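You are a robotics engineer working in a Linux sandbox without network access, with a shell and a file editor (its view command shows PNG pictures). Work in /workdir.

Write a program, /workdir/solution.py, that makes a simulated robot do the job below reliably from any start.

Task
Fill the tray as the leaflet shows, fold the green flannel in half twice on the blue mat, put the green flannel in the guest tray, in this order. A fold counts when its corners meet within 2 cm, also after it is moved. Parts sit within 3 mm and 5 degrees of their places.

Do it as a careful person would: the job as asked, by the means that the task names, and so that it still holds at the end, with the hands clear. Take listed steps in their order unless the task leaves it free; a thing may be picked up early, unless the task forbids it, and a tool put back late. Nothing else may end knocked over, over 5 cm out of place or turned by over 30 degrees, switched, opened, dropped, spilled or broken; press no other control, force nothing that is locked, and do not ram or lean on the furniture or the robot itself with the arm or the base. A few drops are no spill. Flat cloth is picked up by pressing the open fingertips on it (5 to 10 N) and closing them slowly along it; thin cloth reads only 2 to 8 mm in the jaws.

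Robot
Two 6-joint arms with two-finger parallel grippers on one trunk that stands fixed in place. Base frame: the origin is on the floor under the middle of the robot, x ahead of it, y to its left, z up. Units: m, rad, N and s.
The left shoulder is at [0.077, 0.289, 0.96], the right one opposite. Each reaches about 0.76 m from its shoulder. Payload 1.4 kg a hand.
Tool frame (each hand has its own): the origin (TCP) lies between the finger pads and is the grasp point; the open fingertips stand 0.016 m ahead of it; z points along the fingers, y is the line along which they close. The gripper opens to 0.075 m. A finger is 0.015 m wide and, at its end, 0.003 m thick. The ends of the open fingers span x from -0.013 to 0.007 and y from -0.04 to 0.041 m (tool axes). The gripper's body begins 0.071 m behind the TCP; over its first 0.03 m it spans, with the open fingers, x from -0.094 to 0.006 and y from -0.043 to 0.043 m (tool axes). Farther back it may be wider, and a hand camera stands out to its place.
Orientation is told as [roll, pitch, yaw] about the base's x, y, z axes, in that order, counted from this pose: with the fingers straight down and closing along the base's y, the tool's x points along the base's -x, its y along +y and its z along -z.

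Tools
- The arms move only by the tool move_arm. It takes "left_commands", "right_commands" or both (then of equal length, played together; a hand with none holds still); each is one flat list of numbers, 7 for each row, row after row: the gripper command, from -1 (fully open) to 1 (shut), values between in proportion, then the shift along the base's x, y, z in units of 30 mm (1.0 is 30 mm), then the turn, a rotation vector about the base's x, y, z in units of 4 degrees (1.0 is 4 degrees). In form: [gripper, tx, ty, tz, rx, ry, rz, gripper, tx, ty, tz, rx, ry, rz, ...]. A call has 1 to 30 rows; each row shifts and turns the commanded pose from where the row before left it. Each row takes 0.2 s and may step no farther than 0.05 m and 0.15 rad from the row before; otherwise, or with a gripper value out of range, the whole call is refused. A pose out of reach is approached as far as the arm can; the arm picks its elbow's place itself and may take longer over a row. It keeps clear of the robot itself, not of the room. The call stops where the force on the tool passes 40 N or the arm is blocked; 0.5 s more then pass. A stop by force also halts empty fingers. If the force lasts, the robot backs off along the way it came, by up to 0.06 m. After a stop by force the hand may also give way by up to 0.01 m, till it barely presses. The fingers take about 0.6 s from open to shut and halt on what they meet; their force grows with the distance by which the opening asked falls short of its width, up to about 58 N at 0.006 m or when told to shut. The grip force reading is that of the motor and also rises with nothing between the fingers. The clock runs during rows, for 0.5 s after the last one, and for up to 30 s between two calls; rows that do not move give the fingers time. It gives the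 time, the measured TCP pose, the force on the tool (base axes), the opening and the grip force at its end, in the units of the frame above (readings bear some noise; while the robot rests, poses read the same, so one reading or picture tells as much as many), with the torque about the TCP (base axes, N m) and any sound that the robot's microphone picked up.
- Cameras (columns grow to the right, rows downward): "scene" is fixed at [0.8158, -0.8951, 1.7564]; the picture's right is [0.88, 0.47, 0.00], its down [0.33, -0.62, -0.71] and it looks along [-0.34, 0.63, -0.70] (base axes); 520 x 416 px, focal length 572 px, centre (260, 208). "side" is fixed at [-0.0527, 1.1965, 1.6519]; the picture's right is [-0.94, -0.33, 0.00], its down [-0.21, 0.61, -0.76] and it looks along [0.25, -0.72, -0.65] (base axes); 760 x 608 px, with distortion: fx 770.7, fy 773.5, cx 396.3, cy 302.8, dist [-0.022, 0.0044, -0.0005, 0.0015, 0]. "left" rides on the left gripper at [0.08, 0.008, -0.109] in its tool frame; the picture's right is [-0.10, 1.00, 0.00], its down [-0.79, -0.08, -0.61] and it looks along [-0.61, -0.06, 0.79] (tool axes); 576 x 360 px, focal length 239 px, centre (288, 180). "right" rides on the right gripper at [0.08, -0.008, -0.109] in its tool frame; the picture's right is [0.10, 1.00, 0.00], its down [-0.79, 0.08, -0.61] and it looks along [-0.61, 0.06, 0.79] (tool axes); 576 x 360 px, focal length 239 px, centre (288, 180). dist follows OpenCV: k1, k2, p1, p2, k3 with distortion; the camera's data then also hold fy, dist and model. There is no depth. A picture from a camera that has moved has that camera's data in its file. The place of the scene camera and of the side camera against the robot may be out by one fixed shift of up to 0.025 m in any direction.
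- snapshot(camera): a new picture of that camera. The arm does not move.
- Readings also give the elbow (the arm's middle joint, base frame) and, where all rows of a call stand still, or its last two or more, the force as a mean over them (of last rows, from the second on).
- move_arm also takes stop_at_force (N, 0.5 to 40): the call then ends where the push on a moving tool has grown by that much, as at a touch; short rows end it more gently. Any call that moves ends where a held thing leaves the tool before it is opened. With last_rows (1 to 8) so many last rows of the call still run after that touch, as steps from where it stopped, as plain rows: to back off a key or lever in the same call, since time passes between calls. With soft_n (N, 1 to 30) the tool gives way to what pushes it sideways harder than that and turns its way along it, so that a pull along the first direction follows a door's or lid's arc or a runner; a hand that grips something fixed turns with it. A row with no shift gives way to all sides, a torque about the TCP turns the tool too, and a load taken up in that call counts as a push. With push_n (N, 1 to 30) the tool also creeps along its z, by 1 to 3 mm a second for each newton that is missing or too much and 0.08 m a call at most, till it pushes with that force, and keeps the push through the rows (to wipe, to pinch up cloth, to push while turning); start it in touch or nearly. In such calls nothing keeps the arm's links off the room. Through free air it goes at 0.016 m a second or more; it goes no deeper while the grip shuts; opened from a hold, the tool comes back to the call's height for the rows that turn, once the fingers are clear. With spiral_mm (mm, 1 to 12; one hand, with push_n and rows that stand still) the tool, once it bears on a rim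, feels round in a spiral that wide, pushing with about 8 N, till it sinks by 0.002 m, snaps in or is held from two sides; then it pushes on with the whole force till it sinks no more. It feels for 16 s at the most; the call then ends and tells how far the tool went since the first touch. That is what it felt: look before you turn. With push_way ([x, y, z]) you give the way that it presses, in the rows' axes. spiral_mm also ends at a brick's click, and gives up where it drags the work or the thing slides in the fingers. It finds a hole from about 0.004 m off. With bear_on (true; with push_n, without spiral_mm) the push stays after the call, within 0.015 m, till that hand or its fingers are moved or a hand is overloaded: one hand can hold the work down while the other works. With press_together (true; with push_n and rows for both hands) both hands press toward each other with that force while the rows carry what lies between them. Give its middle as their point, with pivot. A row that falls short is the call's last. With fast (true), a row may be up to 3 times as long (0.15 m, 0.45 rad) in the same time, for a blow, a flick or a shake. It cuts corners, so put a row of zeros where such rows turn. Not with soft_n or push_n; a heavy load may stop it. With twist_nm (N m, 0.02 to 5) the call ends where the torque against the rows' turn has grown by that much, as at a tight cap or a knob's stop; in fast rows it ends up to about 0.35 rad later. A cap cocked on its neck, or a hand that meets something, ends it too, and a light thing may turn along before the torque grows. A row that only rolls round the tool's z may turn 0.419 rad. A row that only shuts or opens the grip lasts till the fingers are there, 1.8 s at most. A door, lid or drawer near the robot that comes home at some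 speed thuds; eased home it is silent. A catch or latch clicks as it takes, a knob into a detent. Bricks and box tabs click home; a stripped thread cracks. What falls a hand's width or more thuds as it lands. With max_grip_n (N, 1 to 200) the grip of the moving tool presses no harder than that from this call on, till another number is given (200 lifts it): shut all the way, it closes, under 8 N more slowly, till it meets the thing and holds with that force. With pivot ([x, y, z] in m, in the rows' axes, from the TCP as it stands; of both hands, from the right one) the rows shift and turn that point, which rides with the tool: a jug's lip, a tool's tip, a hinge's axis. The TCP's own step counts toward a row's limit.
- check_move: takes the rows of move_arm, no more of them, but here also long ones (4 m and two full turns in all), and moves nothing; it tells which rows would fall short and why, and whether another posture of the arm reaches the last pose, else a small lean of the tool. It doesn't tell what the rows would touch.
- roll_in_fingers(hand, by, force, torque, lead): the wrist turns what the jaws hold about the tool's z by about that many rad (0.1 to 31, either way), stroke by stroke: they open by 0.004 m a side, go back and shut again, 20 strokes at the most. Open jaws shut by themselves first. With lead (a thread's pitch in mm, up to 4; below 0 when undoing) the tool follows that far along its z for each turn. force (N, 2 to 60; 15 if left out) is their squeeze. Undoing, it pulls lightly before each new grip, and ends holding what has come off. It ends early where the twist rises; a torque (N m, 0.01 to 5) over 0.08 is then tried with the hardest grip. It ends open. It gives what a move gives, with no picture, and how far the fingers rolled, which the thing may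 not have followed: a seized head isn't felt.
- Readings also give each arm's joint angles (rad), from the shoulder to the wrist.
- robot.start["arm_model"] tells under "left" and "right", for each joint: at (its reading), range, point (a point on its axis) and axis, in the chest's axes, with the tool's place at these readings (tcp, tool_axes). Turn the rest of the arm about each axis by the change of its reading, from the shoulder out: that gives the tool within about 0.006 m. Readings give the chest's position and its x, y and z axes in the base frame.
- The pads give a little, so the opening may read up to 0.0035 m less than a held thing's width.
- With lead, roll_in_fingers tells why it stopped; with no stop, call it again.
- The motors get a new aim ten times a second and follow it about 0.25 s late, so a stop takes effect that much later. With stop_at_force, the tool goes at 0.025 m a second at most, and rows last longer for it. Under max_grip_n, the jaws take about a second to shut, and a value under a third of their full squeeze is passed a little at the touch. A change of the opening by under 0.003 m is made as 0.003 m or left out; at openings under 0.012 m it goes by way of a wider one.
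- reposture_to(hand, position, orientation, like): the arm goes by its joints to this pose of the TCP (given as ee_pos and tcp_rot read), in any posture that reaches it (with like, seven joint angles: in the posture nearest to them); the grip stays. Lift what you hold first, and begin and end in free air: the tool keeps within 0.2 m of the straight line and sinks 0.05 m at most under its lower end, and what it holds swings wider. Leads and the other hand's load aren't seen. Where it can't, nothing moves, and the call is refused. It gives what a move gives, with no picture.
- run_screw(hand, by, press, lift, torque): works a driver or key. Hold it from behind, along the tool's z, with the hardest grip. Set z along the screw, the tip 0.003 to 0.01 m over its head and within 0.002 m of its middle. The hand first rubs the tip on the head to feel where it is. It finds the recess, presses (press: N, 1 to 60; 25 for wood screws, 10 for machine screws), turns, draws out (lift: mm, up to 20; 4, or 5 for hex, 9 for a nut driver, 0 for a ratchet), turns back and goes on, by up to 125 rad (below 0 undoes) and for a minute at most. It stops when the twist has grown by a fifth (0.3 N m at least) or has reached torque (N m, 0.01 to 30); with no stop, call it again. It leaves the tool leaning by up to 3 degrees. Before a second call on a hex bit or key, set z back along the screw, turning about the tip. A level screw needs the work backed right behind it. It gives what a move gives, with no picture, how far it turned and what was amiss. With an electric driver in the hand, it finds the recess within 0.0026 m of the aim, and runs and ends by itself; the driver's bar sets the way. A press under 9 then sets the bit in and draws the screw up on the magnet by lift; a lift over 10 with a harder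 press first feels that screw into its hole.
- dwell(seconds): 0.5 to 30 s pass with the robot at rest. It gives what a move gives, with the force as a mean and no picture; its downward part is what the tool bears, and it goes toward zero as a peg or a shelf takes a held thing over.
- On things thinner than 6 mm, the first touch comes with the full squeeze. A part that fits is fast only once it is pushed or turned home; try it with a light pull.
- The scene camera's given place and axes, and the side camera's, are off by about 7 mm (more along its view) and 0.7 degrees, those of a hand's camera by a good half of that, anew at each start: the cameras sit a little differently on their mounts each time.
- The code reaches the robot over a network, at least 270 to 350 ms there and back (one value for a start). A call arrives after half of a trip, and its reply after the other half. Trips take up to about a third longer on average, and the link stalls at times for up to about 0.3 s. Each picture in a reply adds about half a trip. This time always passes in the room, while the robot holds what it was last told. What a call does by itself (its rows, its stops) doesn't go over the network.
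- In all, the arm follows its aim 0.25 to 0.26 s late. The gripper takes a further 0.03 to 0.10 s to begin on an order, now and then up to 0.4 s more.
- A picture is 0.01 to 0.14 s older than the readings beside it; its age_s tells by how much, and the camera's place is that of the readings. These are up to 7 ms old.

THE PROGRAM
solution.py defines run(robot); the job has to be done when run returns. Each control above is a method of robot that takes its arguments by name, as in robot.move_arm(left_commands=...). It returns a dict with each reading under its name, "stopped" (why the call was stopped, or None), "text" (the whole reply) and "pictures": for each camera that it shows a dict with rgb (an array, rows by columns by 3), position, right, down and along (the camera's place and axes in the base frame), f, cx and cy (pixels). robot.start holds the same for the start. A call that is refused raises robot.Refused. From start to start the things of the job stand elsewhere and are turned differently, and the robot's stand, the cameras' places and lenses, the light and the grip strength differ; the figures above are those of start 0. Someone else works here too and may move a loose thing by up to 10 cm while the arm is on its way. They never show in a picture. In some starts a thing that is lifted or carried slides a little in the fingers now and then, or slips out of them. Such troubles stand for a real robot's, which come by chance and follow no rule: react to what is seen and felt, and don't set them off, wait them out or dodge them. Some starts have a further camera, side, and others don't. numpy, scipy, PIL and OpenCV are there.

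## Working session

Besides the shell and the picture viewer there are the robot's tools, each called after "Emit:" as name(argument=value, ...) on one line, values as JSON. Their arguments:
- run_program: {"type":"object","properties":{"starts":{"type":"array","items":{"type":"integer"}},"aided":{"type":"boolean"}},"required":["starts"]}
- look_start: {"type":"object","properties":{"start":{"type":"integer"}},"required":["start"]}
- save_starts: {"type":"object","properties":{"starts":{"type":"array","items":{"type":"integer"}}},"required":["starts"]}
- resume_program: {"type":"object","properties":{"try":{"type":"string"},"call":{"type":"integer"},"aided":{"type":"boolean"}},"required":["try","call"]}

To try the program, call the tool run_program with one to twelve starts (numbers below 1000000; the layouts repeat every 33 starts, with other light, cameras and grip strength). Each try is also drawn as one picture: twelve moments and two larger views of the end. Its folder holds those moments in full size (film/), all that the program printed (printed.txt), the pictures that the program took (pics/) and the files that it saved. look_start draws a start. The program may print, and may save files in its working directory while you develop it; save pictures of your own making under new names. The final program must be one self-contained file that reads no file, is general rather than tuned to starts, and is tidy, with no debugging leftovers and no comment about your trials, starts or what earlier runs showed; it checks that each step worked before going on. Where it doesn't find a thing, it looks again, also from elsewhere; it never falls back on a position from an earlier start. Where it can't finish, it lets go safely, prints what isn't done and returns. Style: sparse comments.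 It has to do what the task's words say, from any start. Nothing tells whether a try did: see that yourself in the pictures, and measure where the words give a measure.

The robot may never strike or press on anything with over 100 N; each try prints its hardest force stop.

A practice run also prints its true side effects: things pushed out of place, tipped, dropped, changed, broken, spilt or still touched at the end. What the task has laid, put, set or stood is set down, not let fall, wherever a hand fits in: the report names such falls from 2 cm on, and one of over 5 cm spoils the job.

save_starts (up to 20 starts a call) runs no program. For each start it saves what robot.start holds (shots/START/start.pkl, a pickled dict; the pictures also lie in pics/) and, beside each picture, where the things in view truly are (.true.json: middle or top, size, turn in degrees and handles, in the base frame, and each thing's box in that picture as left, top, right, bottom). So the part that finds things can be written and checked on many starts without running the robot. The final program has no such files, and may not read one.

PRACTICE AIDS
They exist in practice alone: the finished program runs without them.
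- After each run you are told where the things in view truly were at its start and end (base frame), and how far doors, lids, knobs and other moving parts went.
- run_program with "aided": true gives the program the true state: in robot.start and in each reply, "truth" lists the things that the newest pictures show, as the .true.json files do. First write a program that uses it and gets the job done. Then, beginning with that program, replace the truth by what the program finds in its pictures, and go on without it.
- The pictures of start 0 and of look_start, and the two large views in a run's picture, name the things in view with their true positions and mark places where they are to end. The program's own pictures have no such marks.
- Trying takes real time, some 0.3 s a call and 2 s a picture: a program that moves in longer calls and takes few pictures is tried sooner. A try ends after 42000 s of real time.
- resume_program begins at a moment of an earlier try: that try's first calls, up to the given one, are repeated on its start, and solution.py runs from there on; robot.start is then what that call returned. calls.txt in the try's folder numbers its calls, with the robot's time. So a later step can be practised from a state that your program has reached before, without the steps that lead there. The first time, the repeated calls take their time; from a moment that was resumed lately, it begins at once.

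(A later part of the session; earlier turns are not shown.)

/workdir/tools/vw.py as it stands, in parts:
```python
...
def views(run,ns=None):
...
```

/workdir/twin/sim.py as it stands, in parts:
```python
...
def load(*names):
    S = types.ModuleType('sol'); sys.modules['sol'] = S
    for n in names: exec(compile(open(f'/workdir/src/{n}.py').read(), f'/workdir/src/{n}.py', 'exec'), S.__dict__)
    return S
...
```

```bash
cd /workdir && cut -c1-330 runs/042_start11/say.txt | head -70
```

```text
[28 56s] world [ 0.3653  0.0467 -0.0054] [ 0.3923  0.4721 -0.0041] [0.355 0.05  0.74 ]
[28 56s] station [0.295  0.2441] [0.1823 0.1921]
[36 69s] SURVEY None 222 | T ((517,465,27),(453,359,3),(508,386,18),(340,474,3)) open 0.22
[42 90s] picked (50,232) False | T ((518,465,26),(453,359,3),(508,384,24),(347,456,13)) open 0.22 | l 3 (-7,0,-1) w7.0
[46 107s] kite 357 (43,3) False True | T ((408,359,4),(341,247,3),(302,518,3),(542,546,25)) open 0.58 | l 3 (5,2,-3) w6.7
[53 124s] corner taken | T ((407,359,3),(357,246,10),(302,517,3),(518,523,20)) open 0.55 | l 3 (4,2,-3) w6.7 | r 1 (2,-13,-2) w3.8
[55 129s] STOP stopped in row 2 (left hand): the force on the tool changed by as much as was asked; the commanded pose now lies on the row's line, as far along as the tool got [] {'left': array([0.375, 0.543, 1.078]), 'right': array([0.371, 0.274, 1.065])}
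[56 129s] stretched 271 269 (-2,-1,-5) [(4,2,4) (-7,-14,-6)] | T ((351,379,130),(368,264,322),(271,442,138),(367,546,335)) open 0.29 | l 3 (-7,3,-3) w6.7 | r 1 (-3,-10,-3) w3.5
[65 151s] trailed False 447 | T ((367,385,4),(474,266,99),(322,442,3),(559,623,10)) open 0.44 | r 1 (-3,-10,-2) w3.5
[71 169s] picked (30,199) True | T ((359,380,4),(475,266,99),(349,439,17),(551,619,18)) open 0.43 | l 2 (-0,-3,1) w5.1 | r 1 (-2,-10,-1) w3.5
[73 175s] STOP stopped in row 2 (left hand): the force on the tool changed by as much as was asked; the commanded pose now lies on the row's line, as far along as the tool got [] {'left': array([0.377, 0.467, 1.079]), 'right': array([0.371, 0.272, 1.058])}
[74 175s] stretched 191 196 (-0,-1,-3) [(2,0,3) (-5,-11,-4)] | T ((390,211,105),(370,262,315),(373,466,339),(352,509,58)) open 0.15 | l 2 (-4,-1,-0) w5.1 | r 1 (-2,-10,-3) w3.5
[83 194s] trailed False 650 | T ((384,240,3),(473,265,94),(552,472,8),(271,506,3)) open 0.66 | r 1 (6,-12,2) w3.5
[89 212s] picked (-21,261) True | T ((380,241,3),(473,265,94),(545,480,7),(290,485,14)) open 0.65 | l 3 (-2,-2,-1) w5.1 | r 1 (6,-12,3) w3.5
[91 217s] STOP stopped in row 2 (left hand): the force on the tool changed by as much as was asked; the commanded pose now lies on the row's line, as far along as the tool got [] {'left': array([0.373, 0.523, 1.077]), 'right': array([0.369, 0.272, 1.051])}
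[92 217s] stretched 249 250 (-0,-1,-4) [(5,5,7) (-6,-12,-4)] | T ((325,349,112),(366,262,309),(445,440,146),(368,520,335)) open 0.2 | l 3 (-5,-3,-2) w5.1 | r 1 (-2,-10,-2) w3.5
[101 242s] trailed False 313 | T ((326,336,3),(471,263,88),(485,444,8),(556,492,8)) open 0.33 | r 1 (7,-12,2) w3.5
[107 260s] picked (33,92) True | T ((346,327,15),(471,264,89),(485,444,8),(555,492,8)) open 0.32 | l 0 (-7,-14,0) w4.2 | r 1 (7,-11,3) w3.5
[109 265s] STOP stopped in row 2 (left hand): the force on the tool changed by as much as was asked; the commanded pose now lies on the row's line, as far along as the tool got [] {'left': array([0.369, 0.454, 1.072]), 'right': array([0.366, 0.278, 1.053])}
[110 265s] stretched 190 177 (-1,2,-0) [(4,5,7) (-1,-2,-0)] | T ((365,440,330),(364,268,311),(462,360,74),(349,533,84)) open 0.13 | l 0 (-4,-14,-2) w4.2 | r 1 (-3,-10,-2) w3.5
[119 285s] trailed False 518 | T ((475,469,9),(468,268,89),(379,337,3),(319,536,15)) open 0.53 | r 1 (5,-11,1) w3.5
[125 302s] picked (28,295) True | T ((465,471,9),(468,268,88),(379,337,3),(333,516,28)) open 0.52 | l 3 (-7,-3,14) w4.2 | r 1 (4,-11,2) w3.5
[127 308s] STOP stopped in row 2 (left hand): the force on the tool changed by as much as was asked; the commanded pose now lies on the row's line, as far along as the tool got [] {'left': array([0.377, 0.521, 1.076]), 'right': array([0.366, 0.274, 1.043])}
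[128 308s] stretched 245 247 (-0,-1,-2) [(9,9,12) (-3,-6,-3)] | T ((393,471,229),(364,264,301),(369,391,78),(368,515,348)) open 0.17 | l 3 (-8,-6,12) w4.2 | r 1 (-1,-10,-2) w3.5
[130 315s] STOP None ['right hand out of reach, approached as far as the arm can: row 14 (row 14: the arm is stretched; short by 0.017 m and 0.017 rad)'] {'left': array([0.487, 0.516, 0.862]), 'right': array([0.445, 0.278, 0.831])}
[130 315s] TROUBLE the hands were stopped with the flannel [spread trail both carry] | T ((393,471,229),(364,264,301),(369,391,78),(368,515,348)) open 0.17 | l 0 (-94,-46,107) w3.8 | r 2 (-76,113,-13) w3.5
[145 357s] SURVEY None 370 | T ((461,449,9),(415,324,16),(361,399,5),(531,569,3)) open 0.35
[151 372s] picked (241,323) False | T ((465,452,9),(403,308,24),(361,401,3),(521,553,36)) open 0.36 | l 3 (-8,2,18) w4.2
[155 390s] kite 380 (-46,54) True False | T ((462,430,3),(246,296,3),(357,432,22),(533,550,47)) open 0.4 | l 3 (-3,3,21) w4.2
[157 401s] TROUBLE the left hand has no room [spread take_tail lay_tail carry] | T ((462,430,3),(246,296,3),(357,432,22),(533,550,47)) open 0.4 | l 1 (-96,100,-425) w4.2
[171 432s] SURVEY None 483 | T ((430,441,3),(288,244,7),(317,415,6),(552,575,13)) open 0.46
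[177 451s] picked (-6,3) True | T ((429,441,3),(304,268,18),(316,413,3),(554,567,10)) open 0.44 | l 1 (-1,0,3) w6.1
[181 467s] kite 346 (48,12) False True | T ((322,429,19),(541,542,29),(352,450,3),(380,286,3)) open 0.55 | l 1 (6,-2,2) w4.5
[188 484s] corner taken | T ((325,421,22),(519,520,27),(352,449,3),(364,287,3)) open 0.5 | l 1 (5,-1,2) w4.5 | r 3 (5,19,-12) w4.2
[190 489s] STOP stopped in row 2 (left hand): the force on the tool changed by as much as was asked; the commanded pose now lies on the row's line, as far along as the tool got [] {'left': array([0.377, 0.533, 1.076]), 'right': array([0.371, 0.273, 1.068])}
[191 489s] stretched 262 260 (-1,-1,-3) [(-2,-1,0) (1,2,2)] | T ((285,355,234),(372,531,338),(326,377,147),(377,293,317)) open 0.35 | l 1 (-5,-2,2) w4.2 | r 3 (6,20,-11) w4.2
[200 511s] trailed False 416 | T ((387,369,19),(499,607,10),(384,392,3),(476,293,85)) open 0.49 | r 3 (-0,20,-19) w4.2
[206 532s] picked (209,363) True | T ((392,376,15),(508,581,37),(383,392,3),(476,293,85)) open 0.48 | l 1 (2,-3,19) w6.4 | r 3 (-1,20,-19) w4.2
[214 554s] picked top (209,363) True | T ((398,382,11),(505,586,3),(382,390,3),(477,293,84)) open 0.48 | l 1 (2,30,-13) w5.8 | r 3 (-0,20,-20) w4.2
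[216 560s] STOP stopped in row 2 (left hand): the force on the tool changed by as much as was asked; the commanded pose now lies on the row's line, as far along as the tool got [] {'left': array([0.375, 0.538, 1.077]), 'right': array([0.373, 0.272, 1.063])}
[217 560s] stretched 262 266 (-1,-0,-1) [(1,1,3) (1,2,3)] | T ((334,384,212),(348,530,309),(313,362,137),(378,293,313)) open 0.27 | l 1 (-28,-7,-28) w5.4 | r 3 (5,21,-10) w4.2
[226 580s] trailed False 444 | T ((398,398,8),(512,616,11),(326,365,3),(478,294,76)) open 0.51 | r 3 (2,20,-17) w4.2
[232 599s] picked (34,122) True | T ((394,391,8),(509,615,12),(348,358,14),(471,291,71)) open 0.52 | l 2 (-4,-13,-0) w3.8 | r 3 (-6,18,-22) w4.2
[234 605s] STOP stopped in row 2 (left hand): the force on the tool changed by as much as was asked; the commanded pose now lies on the row's line, as far along as the tool got [] {'left': array([0.369, 0.458, 1.071]), 'right': array([0.372, 0.272, 1.057])}
[235 605s] stretched 190 187 (-0,0,-1) [(0,1,1) (1,4,3)] | T ((402,248,37),(368,552,84),(365,446,329),(367,292,298)) open 0.11 | l 2 (-4,-12,-2) w3.8 | r 3 (-6,21,-19) w4.2
[244 629s] trailed True 658 | T ((286,243,3),(331,558,3),(503,480,8),(472,292,70)) open 0.68 | r 3 (-4,19,-21) w4.2
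[248 642s] STOP None ['right hand out of reach, approached as far as the arm can: row 1 (row 1: the arm is stretched; short by 0.011 m and 0.017 rad)'] {}
[251 651s] SURVEY [(-6,2) (40,315)] 658 | T ((286,243,3),(331,558,3),(503,480,8),(472,292,70)) open 0.68
[258 676s] STOP stopped in row 9 (left hand): the held thing left the tool; the commanded pose is now the measured one [] {'left': array([0.36 , 0.543, 0.745]), 'right': array([0.326, 0.276, 0.75 ])}
[261 679s] near taken | T ((306,228,16),(345,541,10),(482,483,8),(428,287,8)) open 0.58 | l 1 (-2,4,-0) w3.8 | r 0 (-3,-22,0) w4.8
[266 690s] laid [None (309,548)] | T ((416,243,74),(417,551,86),(307,547,3),(372,262,3)) open 0.5 | l 1 (-2,3,0) w3.8 | r 0 (-2,-21,-4) w4.5
[270 701s] laid [(322,239) (302,552)] | T ((414,243,76),(418,551,86),(303,552,3),(322,235,5)) open 0.52 | l 1 (-2,4,1) w3.8 | r 0 (-2,-21,-3) w4.5
[272 706s] down [(-4,0,17) (-4,-5,18)] | T ((349,227,20),(331,541,17),(303,552,3),(322,235,5)) open 0.48 | l 1 (-3,3,-1) w3.8 | r 0 (-2,-21,3) w4.5
[278 714s] peek F1 277 278 ids 3 0 2 1
[283 728s] F1 T-B (3,-1,7) T'-B' (-16,-15,0) B moved ((-7,-2),(1,1)) quad ((21,-188),(143,193),(143,176),(-34,461))
[288 741s] TROUBLE the flannel is not in the fingers [one_round fold_again take pinch] | T ((318,236,12),(287,538,3),(303,553,3),(315,237,5)) open 0.49
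[299 761s] SURVEY None 499 | T ((319,235,12),(288,537,3),(304,552,3),(316,236,5)) open 0.49
[305 781s] picked top (-1,294) True | T ((317,246,13),(311,527,3),(331,538,3),(318,246,5)) open 0.44 | l 2 (-6,29,-16) w7.7
[309 798s] kite 253 (47,137) True False | T ((375,492,3),(561,564,3),(570,537,3),(391,442,2)) open 0.29 | l 1 (27,19,-22) w6.7
[318 829s] picked (47,137) True | T ((368,489,3),(563,591,3),(578,562,3),(385,439,2)) open 0.3 | l 3 (14,46,-13) w8.6
[322 847s] TROUBLE the end of the flannel is hidden [spread take_tail see_tail] | T ((457,519,3),(404,310,3),(407,336,5),(482,524,2)) open 0.29 | l 3 (-50,-21,-18) w7.0
[325 858s] cpu 20.927919478
```

```bash
cd /workdir && cat src/rig.py
```

```text
# ---------------------------------------------------------------- room to move

def box_distance(points, pose, half):
    d = np.abs((points - pose[0]) @ pose[1]) - half
    return norm(np.maximum(d, 0)) + np.minimum(d.max(-1), 0)


@functools.lru_cache(None)
def hand_balls(hand, opening):
    """The hand as balls (x, y, z, radius) in the tool's frame."""
    balls = []
    for z in (0.016, 0.012, 0.007, 0.0, -0.008, -0.016, -0.025, -0.033, -0.04, -0.048, -0.06, -0.07):
        far, thick = (np.interp(-z, -FINGER[:, 0], FINGER[:, k]) for k in (1, 2))
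        for x in np.linspace(far, FINGER_NEAR, 2 + int(-far / 0.009)):
            balls += [(x, side * (opening / 2 + y), z, 0.0) for side in (-1, 1) for y in (0, thick)]
    balls += [(x, y, z, 0.008) for x in np.linspace(-0.087, -0.002, 6) for y in np.linspace(-0.04, 0.04, 6) for z in (-0.066, -0.082)]
    balls += [(-0.044, 0, z, 0.035) for z in (-0.11, -0.14, -0.17)]
    balls += [(x, 0.006 * SIDE[hand], -0.117, 0.01) for x in (0.0, 0.015, 0.03, 0.045, 0.06)]
    return np.array(balls + [(0.085, 0.008 * SIDE[hand], -0.117, 0.024)])


def link_balls(hand, q):
    shoulder, elbow, wrist, centre = chain(hand, q)[1][1:5]
    balls = [np.r_[a + (b - a) * s, 0.04] for a, b in ((shoulder, elbow), (elbow, wrist)) for s in (0.4, 0.6, 0.8, 1.0)]
    return np.array(balls + [np.r_[wrist, 0.05], np.r_[centre, 0.05]])


BULKY_HAND = np.array([[-0.044, 0, -0.12, 0.04], [-0.044, 0, -0.07, 0.068], [-0.02, 0.025, -0.03, 0.035], [-0.02, -0.025, -0.03, 0.035],
                       [0, 0, 0, 0.025], [0.085, 0, -0.117, 0.034], [0.035, 0, -0.117, 0.025]])


def moved_balls(pose, balls):
    return np.c_[carry(pose, balls[:, :3]), balls[:, 3]]


PLATE = (np.array([0.0375, 0.0, 0.87]), np.eye(3)), np.array([0.1175, 0.42, 0.027])


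def robot_distance(points):
    d = box_distance(points, *PLATE) - 0.008
    for hand in SIDE:
        d = np.minimum(d, norm(points - arm_base(hand) + [0, 0, 0.02]) - 0.07)
    return d


def tray_distance(points, tray):
    local = (points - at(tray, TABLE)) @ rz(tray[2])
    xy, z = local[..., :2], local[..., 2]
    d = box_distance(local, (np.zeros(3), np.eye(3)), np.r_[TRAY_HALF, TRAY_HIGH])
    return np.maximum(d, np.minimum(BAY_HALF - np.abs(xy - BAY).max(-1), z - BAY_FLOOR))


def floor_at(xy, tray):
    """The height of table or tray at these places."""
    local = (xy - tray[:2]) @ rz(tray[2])[:2, :2]
    return TABLE + np.where(np.all(np.abs(local - BAY) < BAY_HALF, -1), BAY_FLOOR, TRAY_HIGH) * np.all(np.abs(local) < TRAY_HALF, -1)


def leaflet_distance(points, tray):
    x, y, z = np.moveaxis((points - at(tray, TABLE)) @ rz(tray[2]), -1, 0)
    foot = np.interp(y, (-0.25, -0.2), (0.32, 0.24))
    return np.maximum(np.maximum(0.83 * (foot - x) + 0.56 * z, y - 0.23), z - 0.27)


def laundry_distance(points, mat):
    x, y, z = np.moveaxis((points - at(mat, TABLE)) @ rz(mat[2]), -1, 0)
    return np.maximum(z - 0.06, np.minimum(0.28 - y, np.maximum(0.2 - x, -y)))


# ---------------------------------------------------------------- the robot

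PARKED = {hand: (np.array([0.24, 0.56 * SIDE[hand], 0.99]), tool_rot(0.9 * SIDE[hand], 0.2)) for hand in SIDE}


def spline(waypoints, lengths, pace):
    """Rows along a chain of legs, gentle at both ends; a leg is a function of its share."""
    ends = np.cumsum(lengths)
    total = max(ends[-1], 1e-6)
    count = max(2, int(np.ceil(total / pace + min(2.0, total / pace * 2))))
    speed = np.minimum(np.minimum(np.arange(count) + 0.5, np.arange(count)[::-1] + 0.3) / 2, 1)
    out = []
    for s in np.cumsum(speed) / speed.sum() * total:
        k = min(np.searchsorted(ends, s), len(ends) - 1)
        out.append(waypoints[k](1 - (ends[k] - s) / max(lengths[k], 1e-9)))
    return out


def stride(a, b):
    d = gap(a, b)
    return max(norm(d[:3]), 0.3 * norm(d[3:]))


class Arm:
    def __init__(self, hand, reading):
        self.hand = hand
        self.flaws = FLAW_MEAN
        self.sense, self.drift = np.zeros(6), np.zeros(6)
        self.q = None
        self.hear(reading)
        self.aim, self.unsure = self.read, True
        self.load = np.zeros((0, 4))
        self.grip = 1 - 2 * min(self.opening / JAW, 1)
        self.given_mount = compose(invert(self.read), View(reading['pictures'][hand]).given)
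        self.mount, self.mounts_read = self.given_mount, 1

    def hear(self, reading):
        get = lambda name: np.array(reading[f'{self.hand}_{name}'], float)
        q = np.delete(get('joint angles'), 2)
        if self.q is not None:
            self.sense = np.clip(self.sense + (q - self.q) / 0.003 * (np.abs(q - self.q) > 0.0025), -1, 1)
        self.q = q
        self.read = get('ee_pos'), Rot.from_euler('xyz', get('tcp_rot')).as_matrix() @ DOWN
        self.opening, self.force = float(get('opening')), get('contact_force')

    @property
    def pose(self):
        return nudged(flawed(self.hand, self.flaws, self.read, self.q, self.sense)[0], self.drift)

    def pose_at(self, q):
        return flawed(self.hand, self.flaws, fk(self.hand, q), q, np.zeros(6))[0]

    def joints_for(self, pose):
        return joints_for(self.hand, self.flaws, pose)

    def reaches(self, pose, margin=0.03):
        return slack(self.joints_for(pose)) > margin

    def command_for(self, pose):
        if not self.reaches(pose, -0.02):
            pose = self.leaning(pose, most=0.2, margin=-0.02)
        if pose is None:
            raise Trouble(f'the {self.hand} arm does not reach there')
        return fk(self.hand, self.joints_for(pose))

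    def aimed_joints(self):
        q = ik(self.hand, self.aim)
        return self.q if q is None else q

    def aimed(self):
        return self.pose_at(self.aimed_joints())

    def give(self, pose):
        """How far the fingertips yield upward per newton."""
        tool, points, axes = chain(self.hand, self.joints_for(pose))
        return (cross(axes, tip_of(tool) - points)[:, 2] ** 2 / JOINT_STIFFNESS).sum()

    def leaning(self, pose, toward=None, most=1.8, margin=0.04, least=0.0):
        """The pose, leant outward about its fingertips as far as it takes to reach it; None if that does not help."""
        way = rz(facing(self.hand, pose[0]) if toward is None else toward)
        for lean in np.arange(least, most, 0.025):
            leant = tip_pose(tip_of(pose), way @ ry(-lean) @ way.T @ pose[1])
            if self.reaches(leant, margin):
                return leant
        return None


class Rig:
    def __init__(self, robot):
        self.robot = robot
        self.arms = {hand: Arm(hand, robot.start) for hand in SIDE}
        self.cameras = [name for name in ('scene', 'side') if name in robot.start['pictures']]
        self.world = None
        self.things = []
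        self.lowest, self.heap = TABLE, 0.0
        self.casts = {}
        self.stopped = None

    def call(self, control, **arguments):
        reply = getattr(self.robot, control)(**arguments)
        for arm in self.arms.values():
            arm.hear(reply)
        self.stopped = reply['stopped']
        return reply

    def send(self, commands, grips=None, rest=0, **options):
        """Play commanded poses, hand by hand; true if the call was not stopped."""
        count = max(len(poses) for poses in commands.values()) + rest
        rows = {}
        for hand, poses in commands.items():
            arm = self.arms[hand]
            poses = [arm.aim] + list(poses)
            poses += poses[-1:] * (count + 1 - len(poses))
            grip = np.broadcast_to((grips or {}).get(hand, arm.grip), count)
            rows[hand] = np.c_[grip, [gap(b, a) for a, b in zip(poses, poses[1:])]]
            arm.aim, arm.grip = poses[-1], float(grip[-1])
        sizes = np.max([np.maximum(norm(r[:, 1:4]) / 0.049, norm(r[:, 4:]) / 0.147) for r in rows.values()], 0)
        parts = (sizes / (3 if options.get('fast') else 1)).astype(int) + 1
        count = parts.sum()
        for hand, r in rows.items():
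            rows[hand] = np.repeat(np.c_[r[:, 0], r[:, 1:] / parts[:, None] / np.repeat([0.03, np.radians(4)], 3)], parts, 0)
        for k in range(0, count, 30):
            reply = self.call('move_arm', **{f'{hand}_commands': r[k:k + 30].ravel().tolist() for hand, r in rows.items()}, **options)
            lost = self.stopped or 'out of reach' in reply['text']
            if lost or 'push_n' in options:
                for hand in rows:
                    self.arms[hand].aim, self.arms[hand].unsure = self.arms[hand].read, not self.stopped
            if lost:
                return False
        return True

    def follow(self, paths, pace=0.04, grips=None, rest=0, **options):
        """Move the hands together along straight legs through true poses."""
        chains = {hand: [self.arms[hand].aimed()] + list(poses) for hand, poses in paths.items()}
        legs = range(max(map(len, chains.values())) - 1)
        lengths = [max(stride(c[k], c[k + 1]) for c in chains.values()) for k in legs]
        rows = spline([lambda s, k=k: {hand: between(c[k], c[k + 1], s) for hand, c in chains.items()} for k in legs], lengths, pace)
        return self.send({hand: [self.arms[hand].command_for(row[hand]) for row in rows] for hand in paths}, grips, rest, **options)

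    def line(self, arm, *poses, pace=0.03, opening=None, **options):
        grips = None if opening is None else {arm.hand: 1 - 2 * opening / JAW}
        return self.follow({arm.hand: poses}, pace, grips, **options)

    def swing(self, arm, joints, pace=0.04, opening=None, **options):
        """Move through joint postures."""
        if arm.unsure:
            self.anchor(arm)
        arm.drift = np.zeros(6)
        qs = [arm.aimed_joints()] + list(joints)
        dense = [a + (b - a) * s for a, b in zip(qs, qs[1:]) for s in np.linspace(0, 1, 8, endpoint=False)] + qs[-1:]
        poses = [fk(arm.hand, q) for q in dense]
        legs = [lambda s, a=a, b=b: fk(arm.hand, a + (b - a) * s) for a, b in zip(dense, dense[1:])]
        rows = spline(legs, [stride(a, b) for a, b in zip(poses, poses[1:])], pace)
        return self.send({arm.hand: rows}, None if opening is None else {arm.hand: 1 - 2 * opening / JAW}, **options)

    def anchor(self, arm):
        """Make the commanded pose a known one."""
        p, R = arm.aim = arm.read
        arm.unsure = False
        try:
            self.call('reposture_to', hand=arm.hand, position=p.tolist(), orientation=Rot.from_matrix(R @ DOWN).as_euler('xyz').tolist())
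        except self.robot.Refused:
            pass

    def clearance(self, arm, qs, opening=None, floor=None, ignore=(), load=True, alone=False):
        """The least room that arm, hand and load have in these postures."""
        shape = hand_balls(arm.hand, round(max(arm.opening, 0) if opening is None else opening, 3))
        shape = np.vstack([shape, arm.load]) if load else shape
        hand = np.vstack([moved_balls(arm.pose_at(q), shape) for q in qs])
        links = np.vstack([link_balls(arm.hand, q) for q in qs])
        balls = np.vstack([hand, links])
        points, tray = balls[:, :3], self.world.tray
        rooms = [tray_distance(points, tray), leaflet_distance(points, tray), laundry_distance(points, self.world.mat)]
        rooms += [thing.distance(points) for thing in self.things if thing not in ignore and thing.base is not arm]
        rooms.append(points[:, 2] - (self.lowest if floor is None else floor))
        if self.heap:
            rooms.append(box_distance(points, flat_pose(self.world.mat), np.r_[MAT_HALF - 0.02, self.heap]))
        room = min((np.min(rooms, 0) - balls[:, 3]).min(), (robot_distance(hand[:, :3]) - hand[:, 3]).min())
        if alone:
            return room
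        other = next(a for a in self.arms.values() if a is not arm)
        other_links = link_balls(other.hand, other.q)
        other_balls = np.vstack([moved_balls(other.pose, BULKY_HAND), other_links])
        between_arms = (norm(points[:, None] - other_balls[:, :3]) - other_balls[:, 3] - balls[:, 3:]).min() - 0.02
        return min(room, between_arms, norm(links[:, None, :3] - other_links[:, :3]).min() - 0.17)

    def way(self, arm, start, goal, opening=None):
        """Postures that lead from one to the other with room to spare, or None."""
        wanted = min(0.025, self.clearance(arm, [start], opening), self.clearance(arm, [goal], opening)) - 0.003

        def raised(q, z, inward):
            p, R = arm.pose_at(q)
            p = at(p[:2] + inward * unit(arm_base(arm.hand)[:2] - p[:2]), max(p[2], TABLE + z))
            pose = arm.leaning((p, R), most=1.0)
            return pose and arm.joints_for(pose)

        routes = [[]]
        for inward, z in itertools.product((0, 0.06, -0.06), (0.1, 0.14, 0.18, 0.24, 0.3)):
            a, b = raised(start, z, inward), raised(goal, z, inward)
            routes += [[a], [b], [a, b]]
        for route in routes:
            if any(q is None for q in route):
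                continue
            qs = [start] + route + [goal]
            steps = [max(2, int(stride(fk(arm.hand, a), fk(arm.hand, b)) / 0.015)) for a, b in zip(qs, qs[1:])]
            dense = [a + (b - a) * s for a, b, n in zip(qs, qs[1:], steps) for s in np.arange(1, n + 1) / n]
            if all(self.clearance(arm, dense[k::3], opening) > wanted for k in range(min(3, len(dense)))):
                return qs[1:]
        return None

    def travel(self, arm, pose, opening=None, pace=0.042, **options):
        goal = arm.joints_for(pose)
        if slack(goal) < 0:
            raise Trouble(f'the {arm.hand} arm does not reach there')
        widest = max(arm.opening, opening or 0)
        route = self.way(arm, arm.aimed_joints(), goal, widest)
        if route is None:
            raise Trouble(f'no free way for the {arm.hand} arm')
        return self.swing(arm, route, pace, opening, **options)

    def park(self, arm):
        for _ in range(3):
            with contextlib.suppress(Trouble):
                if self.travel(arm, PARKED[arm.hand]):
                    return
            higher = arm.leaning(shifted(arm.pose, 0.03 * UP), most=0.5, margin=0.0)
            if higher:
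                self.line(arm, higher)
        raise Trouble(f'the {arm.hand} arm cannot get back')

    def jaws(self, arm, opening, rows=1, **options):
        widths = np.linspace(arm.opening, opening, rows + 1)[1:]
        return self.send({arm.hand: [arm.aim] * rows}, {arm.hand: 1 - 2 * widths / JAW}, **options)

    def picture(self, camera):
        view = View(self.robot.snapshot(camera=camera)['pictures'][camera])
        view.camera = camera
        if camera in self.arms:
            arm = self.arms[camera]
            arm.mounts_read += 1
            arm.given_mount = between(arm.given_mount, compose(invert(arm.read), view.given), 1 / arm.mounts_read)
            view.hand, view.opening = camera, arm.opening
            view.state = compose(view.given, invert(arm.given_mount)), arm.q, arm.sense
        return view

    def place_view(self, view):
        arm = self.arms[view.hand]
        view.mount = arm.mount
        view.mask_gripper(arm.mount, view.opening)
        free = view.free.copy()
        view.tray_met = self.world.sight(view, [solid for thing in self.things for solid in thing.solids()])
        view.tool = compose(view.pose, invert(arm.mount))
        self.balance(view)
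        view.free = free
        for each in self.arms.values():
            each.flaws = self.world.flaws(each.hand)
        arm.drift = np.zeros(6)
        arm.drift = gap(view.tool, arm.pose)
        return view

    def balance(self, view):
        """Take out the camera's colour cast, as judged by the mat."""
        logs = np.log(cv2.GaussianBlur(view.colour, (0, 0), 0.8))
        hues = logs[..., 1:2] - logs[..., ::2]
        spots = np.array(list(itertools.product(np.linspace(-0.95, 0.95, 40), repeat=2))) * MAT_HALF
        spots = carry(flat_pose(self.world.mat), np.c_[spots, np.zeros(len(spots))])
        uv = view.project(spots[view.local(spots)[:, 2] > 0.05])
        found = sample(hues, np.vstack([uv[view.sees(uv)], [0, 0]]))[:-1]
        found = found[found[:, 0] - found[:, 1] > 0.2]
        casts = self.casts.setdefault(view.camera, [])
        if len(found) > 150:
            casts.append(np.median(found, 0) - MAT_HUES)
        view.hues = hues - (np.median(casts, 0) if casts else np.zeros(2)).astype(np.float32)

    def look(self, arm):
        return self.place_view(self.picture(arm.hand))

    def inspect(self, arm, target, distance, leans=(0.0, 1.2), swerves=(0, 0.5, -0.5), spin=0.0, opening=JAW):
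        """Look at a place from as steeply above as the arm can."""
        for lean, swerve in itertools.product(np.arange(*leans, 0.1), swerves):
            pose = watching(arm.hand, target, distance, lean, spin, swerve)
            q = arm.joints_for(pose)
            if slack(q) > 0.05 and self.clearance(arm, [q], opening) > 0.02:
                self.travel(arm, pose, opening)
                return self.look(arm)
        raise Trouble(f'the {arm.hand} hand finds no place to look from')


def facing(hand, point):
    return bearing(point[:2] - arm_base(hand)[:2])


def watching(hand, target, distance, lean, spin=0.0, swerve=0.0, off_axis=0.33):
    """The tool pose whose camera sees the target from that far, in the clear part of its picture."""
    R = tool_rot(facing(hand, target) + swerve, lean, spin)
    return target - R @ (np.array([0.08, 0, -0.109]) + distance * np.array([-np.sin(off_axis), 0, np.cos(off_axis)])), R
```

```bash
cd /workdir && cat src/outline.py src/setup.py; cat tools/o1.py tools/c1.py tools/env.py
```

```text
# ---------------------------------------------------------------- seeing the flannel

SHEET = 0.31


def greenness(view):
    gr, gb = view.hues[..., 0], view.hues[..., 1]
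    return np.minimum(np.minimum(gr, gb - 0.04), gr + 0.8 * gb - 0.17)


def greyness(view):
    grey = (norm(view.hues - np.float32([-0.04, 0.06])) < 0.11) | ((view.light < 0.2 * np.median(view.light)) & (greenness(view) < 0))
    return cv2.dilate(cv2.morphologyEx(grey.astype(np.uint8), cv2.MORPH_OPEN, np.ones((5, 5))), np.ones((3, 3)))


def cloth_map(views, points):
    """For points in the room: whether the views all show flannel there, and whether none of them sees the place."""
    score = np.full(points.shape[:-1], np.inf, np.float32)
    for view in views:
        uv = view.project(points)
        seen = view.sees(uv) & (view.local(points)[..., 2] > 0.03) & (sample(greyness(view), uv) == 0)
        score = np.where(seen, np.minimum(score, sample(greenness(view), uv)), score)
    hidden = np.isinf(score)
    return cv2.morphologyEx(((score > 0) & ~hidden).astype(np.uint8), cv2.MORPH_OPEN, np.ones((3, 3))), hidden


def main_patch(mask, cell=None):
    """The biggest patch of a mask, or the fair-sized one that comes nearest to a cell."""
    count, labels, stats, _ = cv2.connectedComponentsWithStats(mask)
    areas = np.r_[0, stats[1:, cv2.CC_STAT_AREA]]
    cells = np.argwhere(areas[labels] > 150)
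    if cell is None or not len(cells):
        return (labels == max(areas.argmax(), 1)).astype(np.uint8)
    return (labels == labels[tuple(cells[norm(cells - cell).argmin()])]).astype(np.uint8)


def fit_line(points):
    centre = points.mean(0)
    _, spread, axes = np.linalg.svd(points - centre, full_matrices=False)
    return centre, axes[0] * np.sign(axes[0] @ (points[-1] - points[0])), spread[1] / np.sqrt(len(points))


def cross2(a, b):
    return a[..., 0] * b[..., 1] - a[..., 1] * b[..., 0]


def left_of(way):
    return np.array([-way[1], way[0]])


def towards(angle):
    return np.array([np.cos(angle), np.sin(angle)])


class Corner:
    """A bend of the outline, with lines fitted to its two legs."""

    def __init__(self, outline, k):
        count = len(outline.points)
        legs = [fit_line(outline.points[(k + way * np.arange(5, 24)) % count]) for way in (1, -1)]
        (a, self.first, bent_a), (b, self.second, bent_b) = legs
        self.angle = np.arctan2(cross2(self.first, self.second), self.first @ self.second) % (2 * np.pi)
        self.inward = unit(self.first + self.second) if self.angle < 2.4 else -outline.normals[k]
        meeting = a + self.first * cross2(b - a, self.second) / max(cross2(self.first, self.second), 0.1)
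        self.blunt = norm(outline.points - meeting).min()
        self.bent = max(bent_a, bent_b)
        self.seen = not outline.hidden[(k + np.arange(-15, 16)) % count].any()
        self.square = self.seen and abs(self.angle - np.pi / 2) < 0.3 and self.blunt < 0.0095 and self.bent < 0.002
        self.tip = meeting + 0.004 * self.inward if self.square else outline.points[k]


class Outline:
    """The flannel's outline from above, counterclockwise."""

    STEP = 0.002

    def __init__(self, world, views, height=0.005, near=None):
        self.origin = world.mat[:2] - MAT_HALF - [0.1, 0.28]
        xs, ys = (o + self.STEP * np.arange(n) for o, n in zip(self.origin, (320, 470)))
        cloth, self.unseen = cloth_map(views, np.stack(np.broadcast_arrays(xs[:, None], ys[None], TABLE + height), -1))
        patch = main_patch(cloth, None if near is None else (near - self.origin) / self.STEP)
        self.mask = ndimage.binary_fill_holes(patch).astype(np.uint8)
        self.area = self.mask.sum() * self.STEP ** 2
        self.found = self.area > 0.002
        if not self.found:
            return
        cells = max(cv2.findContours(self.mask, cv2.RETR_EXTERNAL, cv2.CHAIN_APPROX_NONE)[0], key=len)[:, 0, ::-1]
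        if cross2(cells, np.roll(cells, -1, 0)).sum() < 0:
            cells = cells[::-1]
        ring = ndimage.gaussian_filter1d(self.origin + self.STEP * cells, 1.0, axis=0, mode='wrap')
        lengths = np.r_[0, np.cumsum(norm(np.roll(ring, -1, 0) - ring))]
        marks = np.arange(0, lengths[-1], self.STEP)
        points = np.column_stack([np.interp(marks, lengths[:-1], ring[:, k], period=lengths[-1]) for k in (0, 1)])
        self.normals = unit(np.roll(points, 4, 0) - np.roll(points, -4, 0))[:, ::-1] * [-1, 1]
        self.points = points + 0.5 * self.STEP * self.normals
        self.hidden = self.lookup(ndimage.binary_dilation(self.unseen, iterations=2), self.points)
        self.inside = self.origin + self.STEP * np.argwhere(self.mask)
        self.centre = self.inside.mean(0)

    def lookup(self, grid, points):
        i, j = np.clip(np.round((points - self.origin) / self.STEP).astype(int), 0, np.array(grid.shape) - 1).T
        return grid[i, j]

    def corners(self):
        back, on = self.points - np.roll(self.points, 9, 0), np.roll(self.points, -9, 0) - self.points
        bend = np.arctan2(cross2(back, on), (back * on).sum(1))
        return [Corner(self, k) for k in np.flatnonzero((bend > 0.7) & (bend == ndimage.maximum_filter1d(bend, 21, mode='wrap')))]

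    def grips(self, merit):
        """Places on the rim to pinch, best first; corners, and square ones above all, count for more."""
        rated = [(merit(c.tip) + (0.06 if c.square else 0.02), c) for c in self.corners()]
        rated += [(merit(self.points[k]), Corner(self, k)) for k in range(0, len(self.points), 12)]
        return [corner for _, corner in sorted(rated, key=lambda pair: -pair[0]) if corner.seen]

    def corner_near(self, spot, inward, within):
        """The square corner that opens that way, near a spot; or None."""
        corners = self.corners() if self.found else []
        fitting = [c for c in corners if c.square and c.inward @ unit(inward) > 0.85 and norm(c.tip - spot) < within]
        return min(fitting, key=lambda c: norm(c.tip - spot), default=None)

    def near_edge(self):
        """The corners at the right and left end of a whole edge that lies toward the robot, or None."""
        for right, left in itertools.permutations([c for c in self.corners() if c.square], 2):
            along = unit(left.tip - right.tip)
            ahead = -left_of(along)
            straight = ((self.points - right.tip) @ ahead).min() > -0.025
            square = min(right.inward @ unit(ahead + along), left.inward @ unit(ahead - along)) > 0.93
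            if -0.04 < norm(left.tip - right.tip) - SHEET < 0.018 and along[1] > 0.8 and straight and square and self.area > 0.57 * SHEET ** 2:
                return right, left
        return None

    def quad(self):
        """Where lines along its four sides meet: near right, far right, far left, near left."""
        yaw = wrap(np.radians(cv2.minAreaRect(self.points.astype(np.float32))[2]), np.pi / 2)
        lines = []
        for k in range(4):
            out = towards(yaw + (k - 1) * np.pi / 2)
            depth, along = self.points @ out, self.points @ left_of(out)
            middle = np.abs(along - (along.max() + along.min()) / 2) < np.ptp(along) / 2 - 0.02
            lines.append(fit_line(self.points[middle & (depth > self.centre @ out)])[:2])
        return np.array([a + u * cross2(b - a, v) / cross2(u, v) for (a, u), (b, v) in zip(lines[-1:] + lines, lines)])


# ---------------------------------------------------------------- getting the bearings

def get_bearings(rig):
    """Find mat and tray, and learn from them where the hands and their cameras truly are."""
    for hand, arm in rig.arms.items():
        rig.swing(arm, [ik(hand, PARKED[hand])], opening=JAW)
    views = [rig.picture(camera) for camera in rig.cameras]
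    scans = [(scan_table(v, False, (0.45, 0.0), (0.25, 0.3)), scan_table(v, True, (0.47, 0.35), (0.25, 0.4))) for v in views]
    (tray, _), (mat, _) = max(scans, key=lambda scan: scan[0][1] + scan[1][1])
    rig.world = World(tray, mat)
    for hand, arm in rig.arms.items():
        for k, (offset, distance, lean, spin, swerve) in enumerate((((0.0, 0.06), 0.36, 0.15, 0, 0), ((0.03, 0.0), 0.3, 0.2, 0.9, -0.3),
                                                                    ((0.0, 0.05), 0.3, 0.2, -0.9, 0.3), ((0.06, 0.0), 0.27, 0.55, 0, 0))):
            for more in np.arange(0, 0.6, 0.1):
                pose = watching(hand, at(rig.world.tray[:2] + offset, TABLE + 0.02), distance, lean + more, spin, swerve)
                pose[0][2] = max(pose[0][2], 0.9)
                if arm.reaches(pose, 0.08):
                    break
            rig.swing(arm, [arm.joints_for(pose)], rest=1)
            view = rig.picture(hand)
            if k == 0:
                arm.mount = fit_mount([view, View(rig.robot.start['pictures'][hand])], arm.given_mount)
            rig.place_view(view)
        stretched = np.array([-SIDE[hand] * facing(hand, rig.world.tray) - 0.25, 0.95, 0.6, 1.43, np.pi / 2, 0.0])
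        rig.swing(arm, [stretched], rest=1)
        rig.look(arm)
        rig.swing(arm, [ik(hand, PARKED[hand])])
    return views
from vw import *
use('rig','outline')
from c1 import tcorners
import types,os
def outline_of(run,ns,height=.005,near=None):
    V=views(run,ns); w=types.SimpleNamespace(tray=V[-1].world[0],mat=V[-1].world[1])
    return Outline(w,V,height,near),V,w
def draw(o,V,w,s=None,res=.0013):
    x0,y0=w.mat[:2]-MAT_HALF-[.05,.1]; x1,y1=x0+.48,y0+.56
    ims=[]
    for v in V:
        xs=np.arange(x1,x0,-res); ys=np.arange(y1,y0,-res)
        P=np.stack(np.broadcast_arrays(xs[:,None],ys[None],TABLE+.005),-1); uv=v.project(P)
        ims.append((ortho(v,x0,x1,y0,y1,TABLE+.005,res),v.sees(uv)&(v.local(P)[...,2]>.03),norm(P-v.pose[0])))
    D=np.array([np.where(m,d,9) for _,m,d in ims]); k=D.argmin(0); im=np.take_along_axis(np.array([i for i,_,_ in ims]),k[None,...,None],0)[0].copy()
    im=np.ascontiguousarray(np.clip(im*(170/np.percentile(im[...,1],90)),0,255).astype(np.uint8))
    px=lambda p:(int(round((y1-p[1])/res)),int(round((x1-p[0])/res)))
    if o.found:
        for p,h in zip(o.points[::2],o.hidden[::2]): cv2.circle(im,px(p),0,(255,0,0) if h else (255,255,255),-1)
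        for c in o.corners(): cv2.circle(im,px(c.tip),6,(255,255,0) if c.square else (255,80,80),1)
    if s is not None and V[-1].truth and any(t['name']=='green flannel' for t in V[-1].truth):
        for c in tcorners(V[-1],s): cv2.circle(im,px(c),2,(255,0,255),-1)
    return im
if __name__=='__main__':
    ims=[];lab=[]
    for a in sys.argv[1:]:
        run,s,ns=a.split(':')
        for n in ns.split(','):
            n=int(n); o,V,w=outline_of(f'{run}_start{s}',[n-2,n]); ims.append(draw(o,V,w,int(s))); lab.append(f'{s}:{n}')
            if os.environ.get('V'): print(s,n,[(c.tip.round(3).tolist(),round(np.degrees(c.angle)),round(c.blunt*1e3,1),round(c.bent*1e3,1),c.seen) for c in o.corners()])
    sheet(ims,min(4,len(ims)),'../v/a.png',1,lab)
from vw import *
def tcorners(v,s):
    t=[t for t in v.truth if t['name']=='green flannel'][0]; T=truth(s); tray=np.array(T['blue mat']['top'])-[.025,.425,0]
    w=v.world[0]; return np.array([rz(w[2])@(np.array(c)-at(tray,0))+at(w,0) for c in t['own_corners']])
def crop(v,c,half,size,gain=True):
    u=v.project(c); s=2*half*v.focal[0]/v.local(c)[2]/size
    M=np.array([[s,0,u[0]-s*size/2],[0,s,u[1]-s*size/2]])
    im=cv2.warpAffine(v.rgb,M,(size,size),flags=cv2.WARP_INVERSE_MAP|cv2.INTER_CUBIC)
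    if gain: im=np.clip(im*(150/np.percentile(im[...,1],70)),0,255).astype(np.uint8)
    return im,(lambda uv:(uv-M[:,2])/s)
if __name__=='__main__':
    ims=[];lab=[]; half=float(sys.argv[1])
    for a in sys.argv[2:]:
        run,s,ns=a.split(':')
        for v in views(f'{run}_start{s}',[int(n) for n in ns.split(',')]):
            C=tcorners(v,int(s)); im,f=crop(v,np.median(C,0),half,400)
            for u,col in zip(f(v.project(C)),((255,0,0),(255,255,0),(0,255,255),(255,0,255))): cv2.circle(im,tuple(np.round(u).astype(int)),2,col,-1)
            ims.append(im[::-1,::-1]); lab.append(f'{s}:{v.n}')
    sheet(ims,min(5,len(ims)),'../v/a.png',1,lab)
import sys; sys.path[:0]=['/workdir/tools']
from sheet import *
def use(*names):
    g=sys._getframe(1).f_globals
    for n in names: exec(compile(open(f'/workdir/src/{n}.py').read(),f'/workdir/src/{n}.py','exec'),g)
np.set_printoptions(precision=4,suppress=True,linewidth=170)
def ortho(v,x0,x1,y0,y1,z,res,img=None):
    xs=np.arange(x1,x0,-res); ys=np.arange(y1,y0,-res)
    P=np.stack(np.broadcast_arrays(xs[:,None],ys[None],z),-1)
    uv=v.project(P).astype(np.float32)
    return cv2.remap(v.rgb if img is None else img,uv,None,cv2.INTER_CUBIC)
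```

```bash
cd /workdir && grep -h "F1\|laid\|down \|near taken\|TROUBLE" runs/042_start15/say.txt | cut -c1-250 | head -20; cat tools/vw.py; cd tools; python3 o1.py 042:11:283,251 042:15:83 
```

```text
[92 240s] near taken | T ((504,527,9),(399,247,3),(303,262,22),(333,565,14)) open 0.61 | l 3 (-3,-3,0) w5.1 | r 2 (-2,-23,18) w4.1
[97 252s] laid [(300,284) (304,601)] | T ((304,600,3),(298,285,3),(405,266,91),(421,562,89)) open 0.56 | l 3 (-2,-4,-1) w4.8 | r 2 (-9,-23,15) w3.7
[101 262s] laid [(313,291) (325,606)] | T ((323,606,3),(310,292,3),(416,264,88),(436,560,89)) open 0.57 | l 3 (-3,-4,0) w4.8 | r 2 (-10,-24,14) w3.7
[103 267s] down [(-3,8,14) (1,-5,20)] | T ((323,606,3),(310,292,3),(330,286,31),(357,585,19)) open 0.51 | l 3 (-3,-2,-1) w4.8 | r 2 (-13,-18,17) w3.7
[109 275s] peek F1 108 109 ids 1 2 0 3
[116 292s] F1 T-B (7,-2,17) T'-B' (-10,-13,5) B moved ((-31,1),(4,-1)) quad ((-28,-220),(180,186),(198,297),(44,313))
[126 320s] TROUBLE the strip has shifted [one_round fold_again follow_corner] | T ((336,539,110),(282,300,3),(288,297,18),(320,528,114)) open 0.38 | l 0 (-44,41,14) w7.5
[269 759s] TROUBLE the hands were stopped with the flannel [spread put_down carry] | T ((549,606,20),(409,421,2),(468,262,79),(400,478,3)) open 0.38 | r 2 (67,-31,62) w4.1
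from env import *
use('kin','cam','world')
def views(run,ns=None):
    out=[]
    with open((glob.glob(f'/workdir/runs/{run}/views.pkl') or glob.glob(f'/workdir/runs/{run}*/views.pkl'))[0],'rb') as f:
        while True:
            try: d=pickle.load(f)
            except EOFError: break
            if ns is not None and d['n'] not in ns: continue
            v=object.__new__(View); v.__dict__.update(d); v.maps={}; v.rgb=cv2.imdecode(d['png'],1)
            v.colour = v.rgb.astype(np.float32) + 4
            v.light = v.colour[..., 0] + v.colour[..., 1]
            v.blue = (v.colour[..., 2] - v.colour[..., 0]) / (1.5 * np.percentile(v.colour[::4, ::4], 75))
            v.free = np.ones(v.rgb.shape[:2], np.uint8)
            logs=np.log(cv2.GaussianBlur(v.colour,(0,0),0.8)); v.hues=(logs[...,1:2]-logs[...,::2]-getattr(v,'cast',0)).astype(np.float32)
            if hasattr(v,'mount'): v.mask_gripper(v.mount,v.opening)
            out.append(v)
    return out
def tile(v,w=400,h=260):
    im=v.rgb
    if v.camera in('scene','side'):
        t=[t for t in v.truth or [] if t['name']=='green flannel']
        c=v.project(np.array(t[0]['centre']) if t else np.array([.38,.33,.8]))
        s=0.5*v.focal[0]/norm(v.pose[0]-[.38,.33,.8])/h*1.1
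        return cv2.warpAffine(im,np.array([[s,0,c[0]-s*w/2],[0,s,c[1]-s*h/2]]),(w,h),flags=cv2.WARP_INVERSE_MAP|cv2.INTER_CUBIC)
    return cv2.resize(im,(w,round(w*360/576)),interpolation=cv2.INTER_AREA)
if __name__=='__main__':
    V=views(sys.argv[1],[int(n) for n in sys.argv[2].split(',') if n] if ',' in sys.argv[2] else range(int(sys.argv[2]),int(sys.argv[3])+1))
    if ',' in sys.argv[2]: ns=[int(n) for n in sys.argv[2].split(',') if n]; V=[v for v in V if v.n in ns]
    else:
        lo,hi=int(sys.argv[2]),int(sys.argv[3])
        cams=sys.argv[4].split(',') if len(sys.argv)>4 else None
        V=[v for v in V if lo<=v.n<=hi and (cams is None or v.camera in cams)]
    V=V[:24]
    sheet([tile(v) for v in V],min(4,len(V)),'/workdir/v/a.png',1,[f'{v.n} {v.camera}' for v in V]); print([v.n for v in V])Traceback (most recent call last):
  File "/workdir/tools/o1.py", line 29, in <module>
    n=int(n); o,V,w=outline_of(f'{run}_start{s}',[n-2,n]); ims.append(draw(o,V,w,int(s))); lab.append(f'{s}:{n}')
                    ~~~~~~~~~~^^^^^^^^^^^^^^^^^^^^^^^^^^^
  File "/workdir/tools/o1.py", line 6, in outline_of
    V=views(run,ns); w=types.SimpleNamespace(tray=V[-1].world[0],mat=V[-1].world[1])
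                                                  ~^^^^
IndexError: list index out of range
```

```bash
cd /workdir/tools; python3 - <<'E'
from o1 import *
for s in (11,15):
    ns=[]
    with open(f'/workdir/runs/042_start{s}/views.pkl','rb') as f:
        while True:
            try: d=pickle.load(f)
            except EOFError: break
            ns.append((d['n'],d['camera'][0]))
    print(s,[f'{n}{c}' for n,c in ns if (260<n<300 if s==11 else 75<n<130)])
E
```

```text
11 ['261s', '265r', '266l', '269r', '270l', '272s', '277r', '278l', '281l', '283l', '293l', '295l', '297l', '299l']
15 ['77l', '79l', '86l', '87r', '92s', '96r', '97l', '100r', '101l', '103s', '108r', '109l', '114l', '116l', '122s', '125r']
```

```bash
cd /workdir/tools; python3 o1.py 042:11:283 042:15:116,79 && cp ../v/a.png ../v/b.png && python3 vw.py 042_start15 96,97,103,108,109,114,116,125
```

```text
[96, 97, 103, 108, 109, 114, 116, 125]
```

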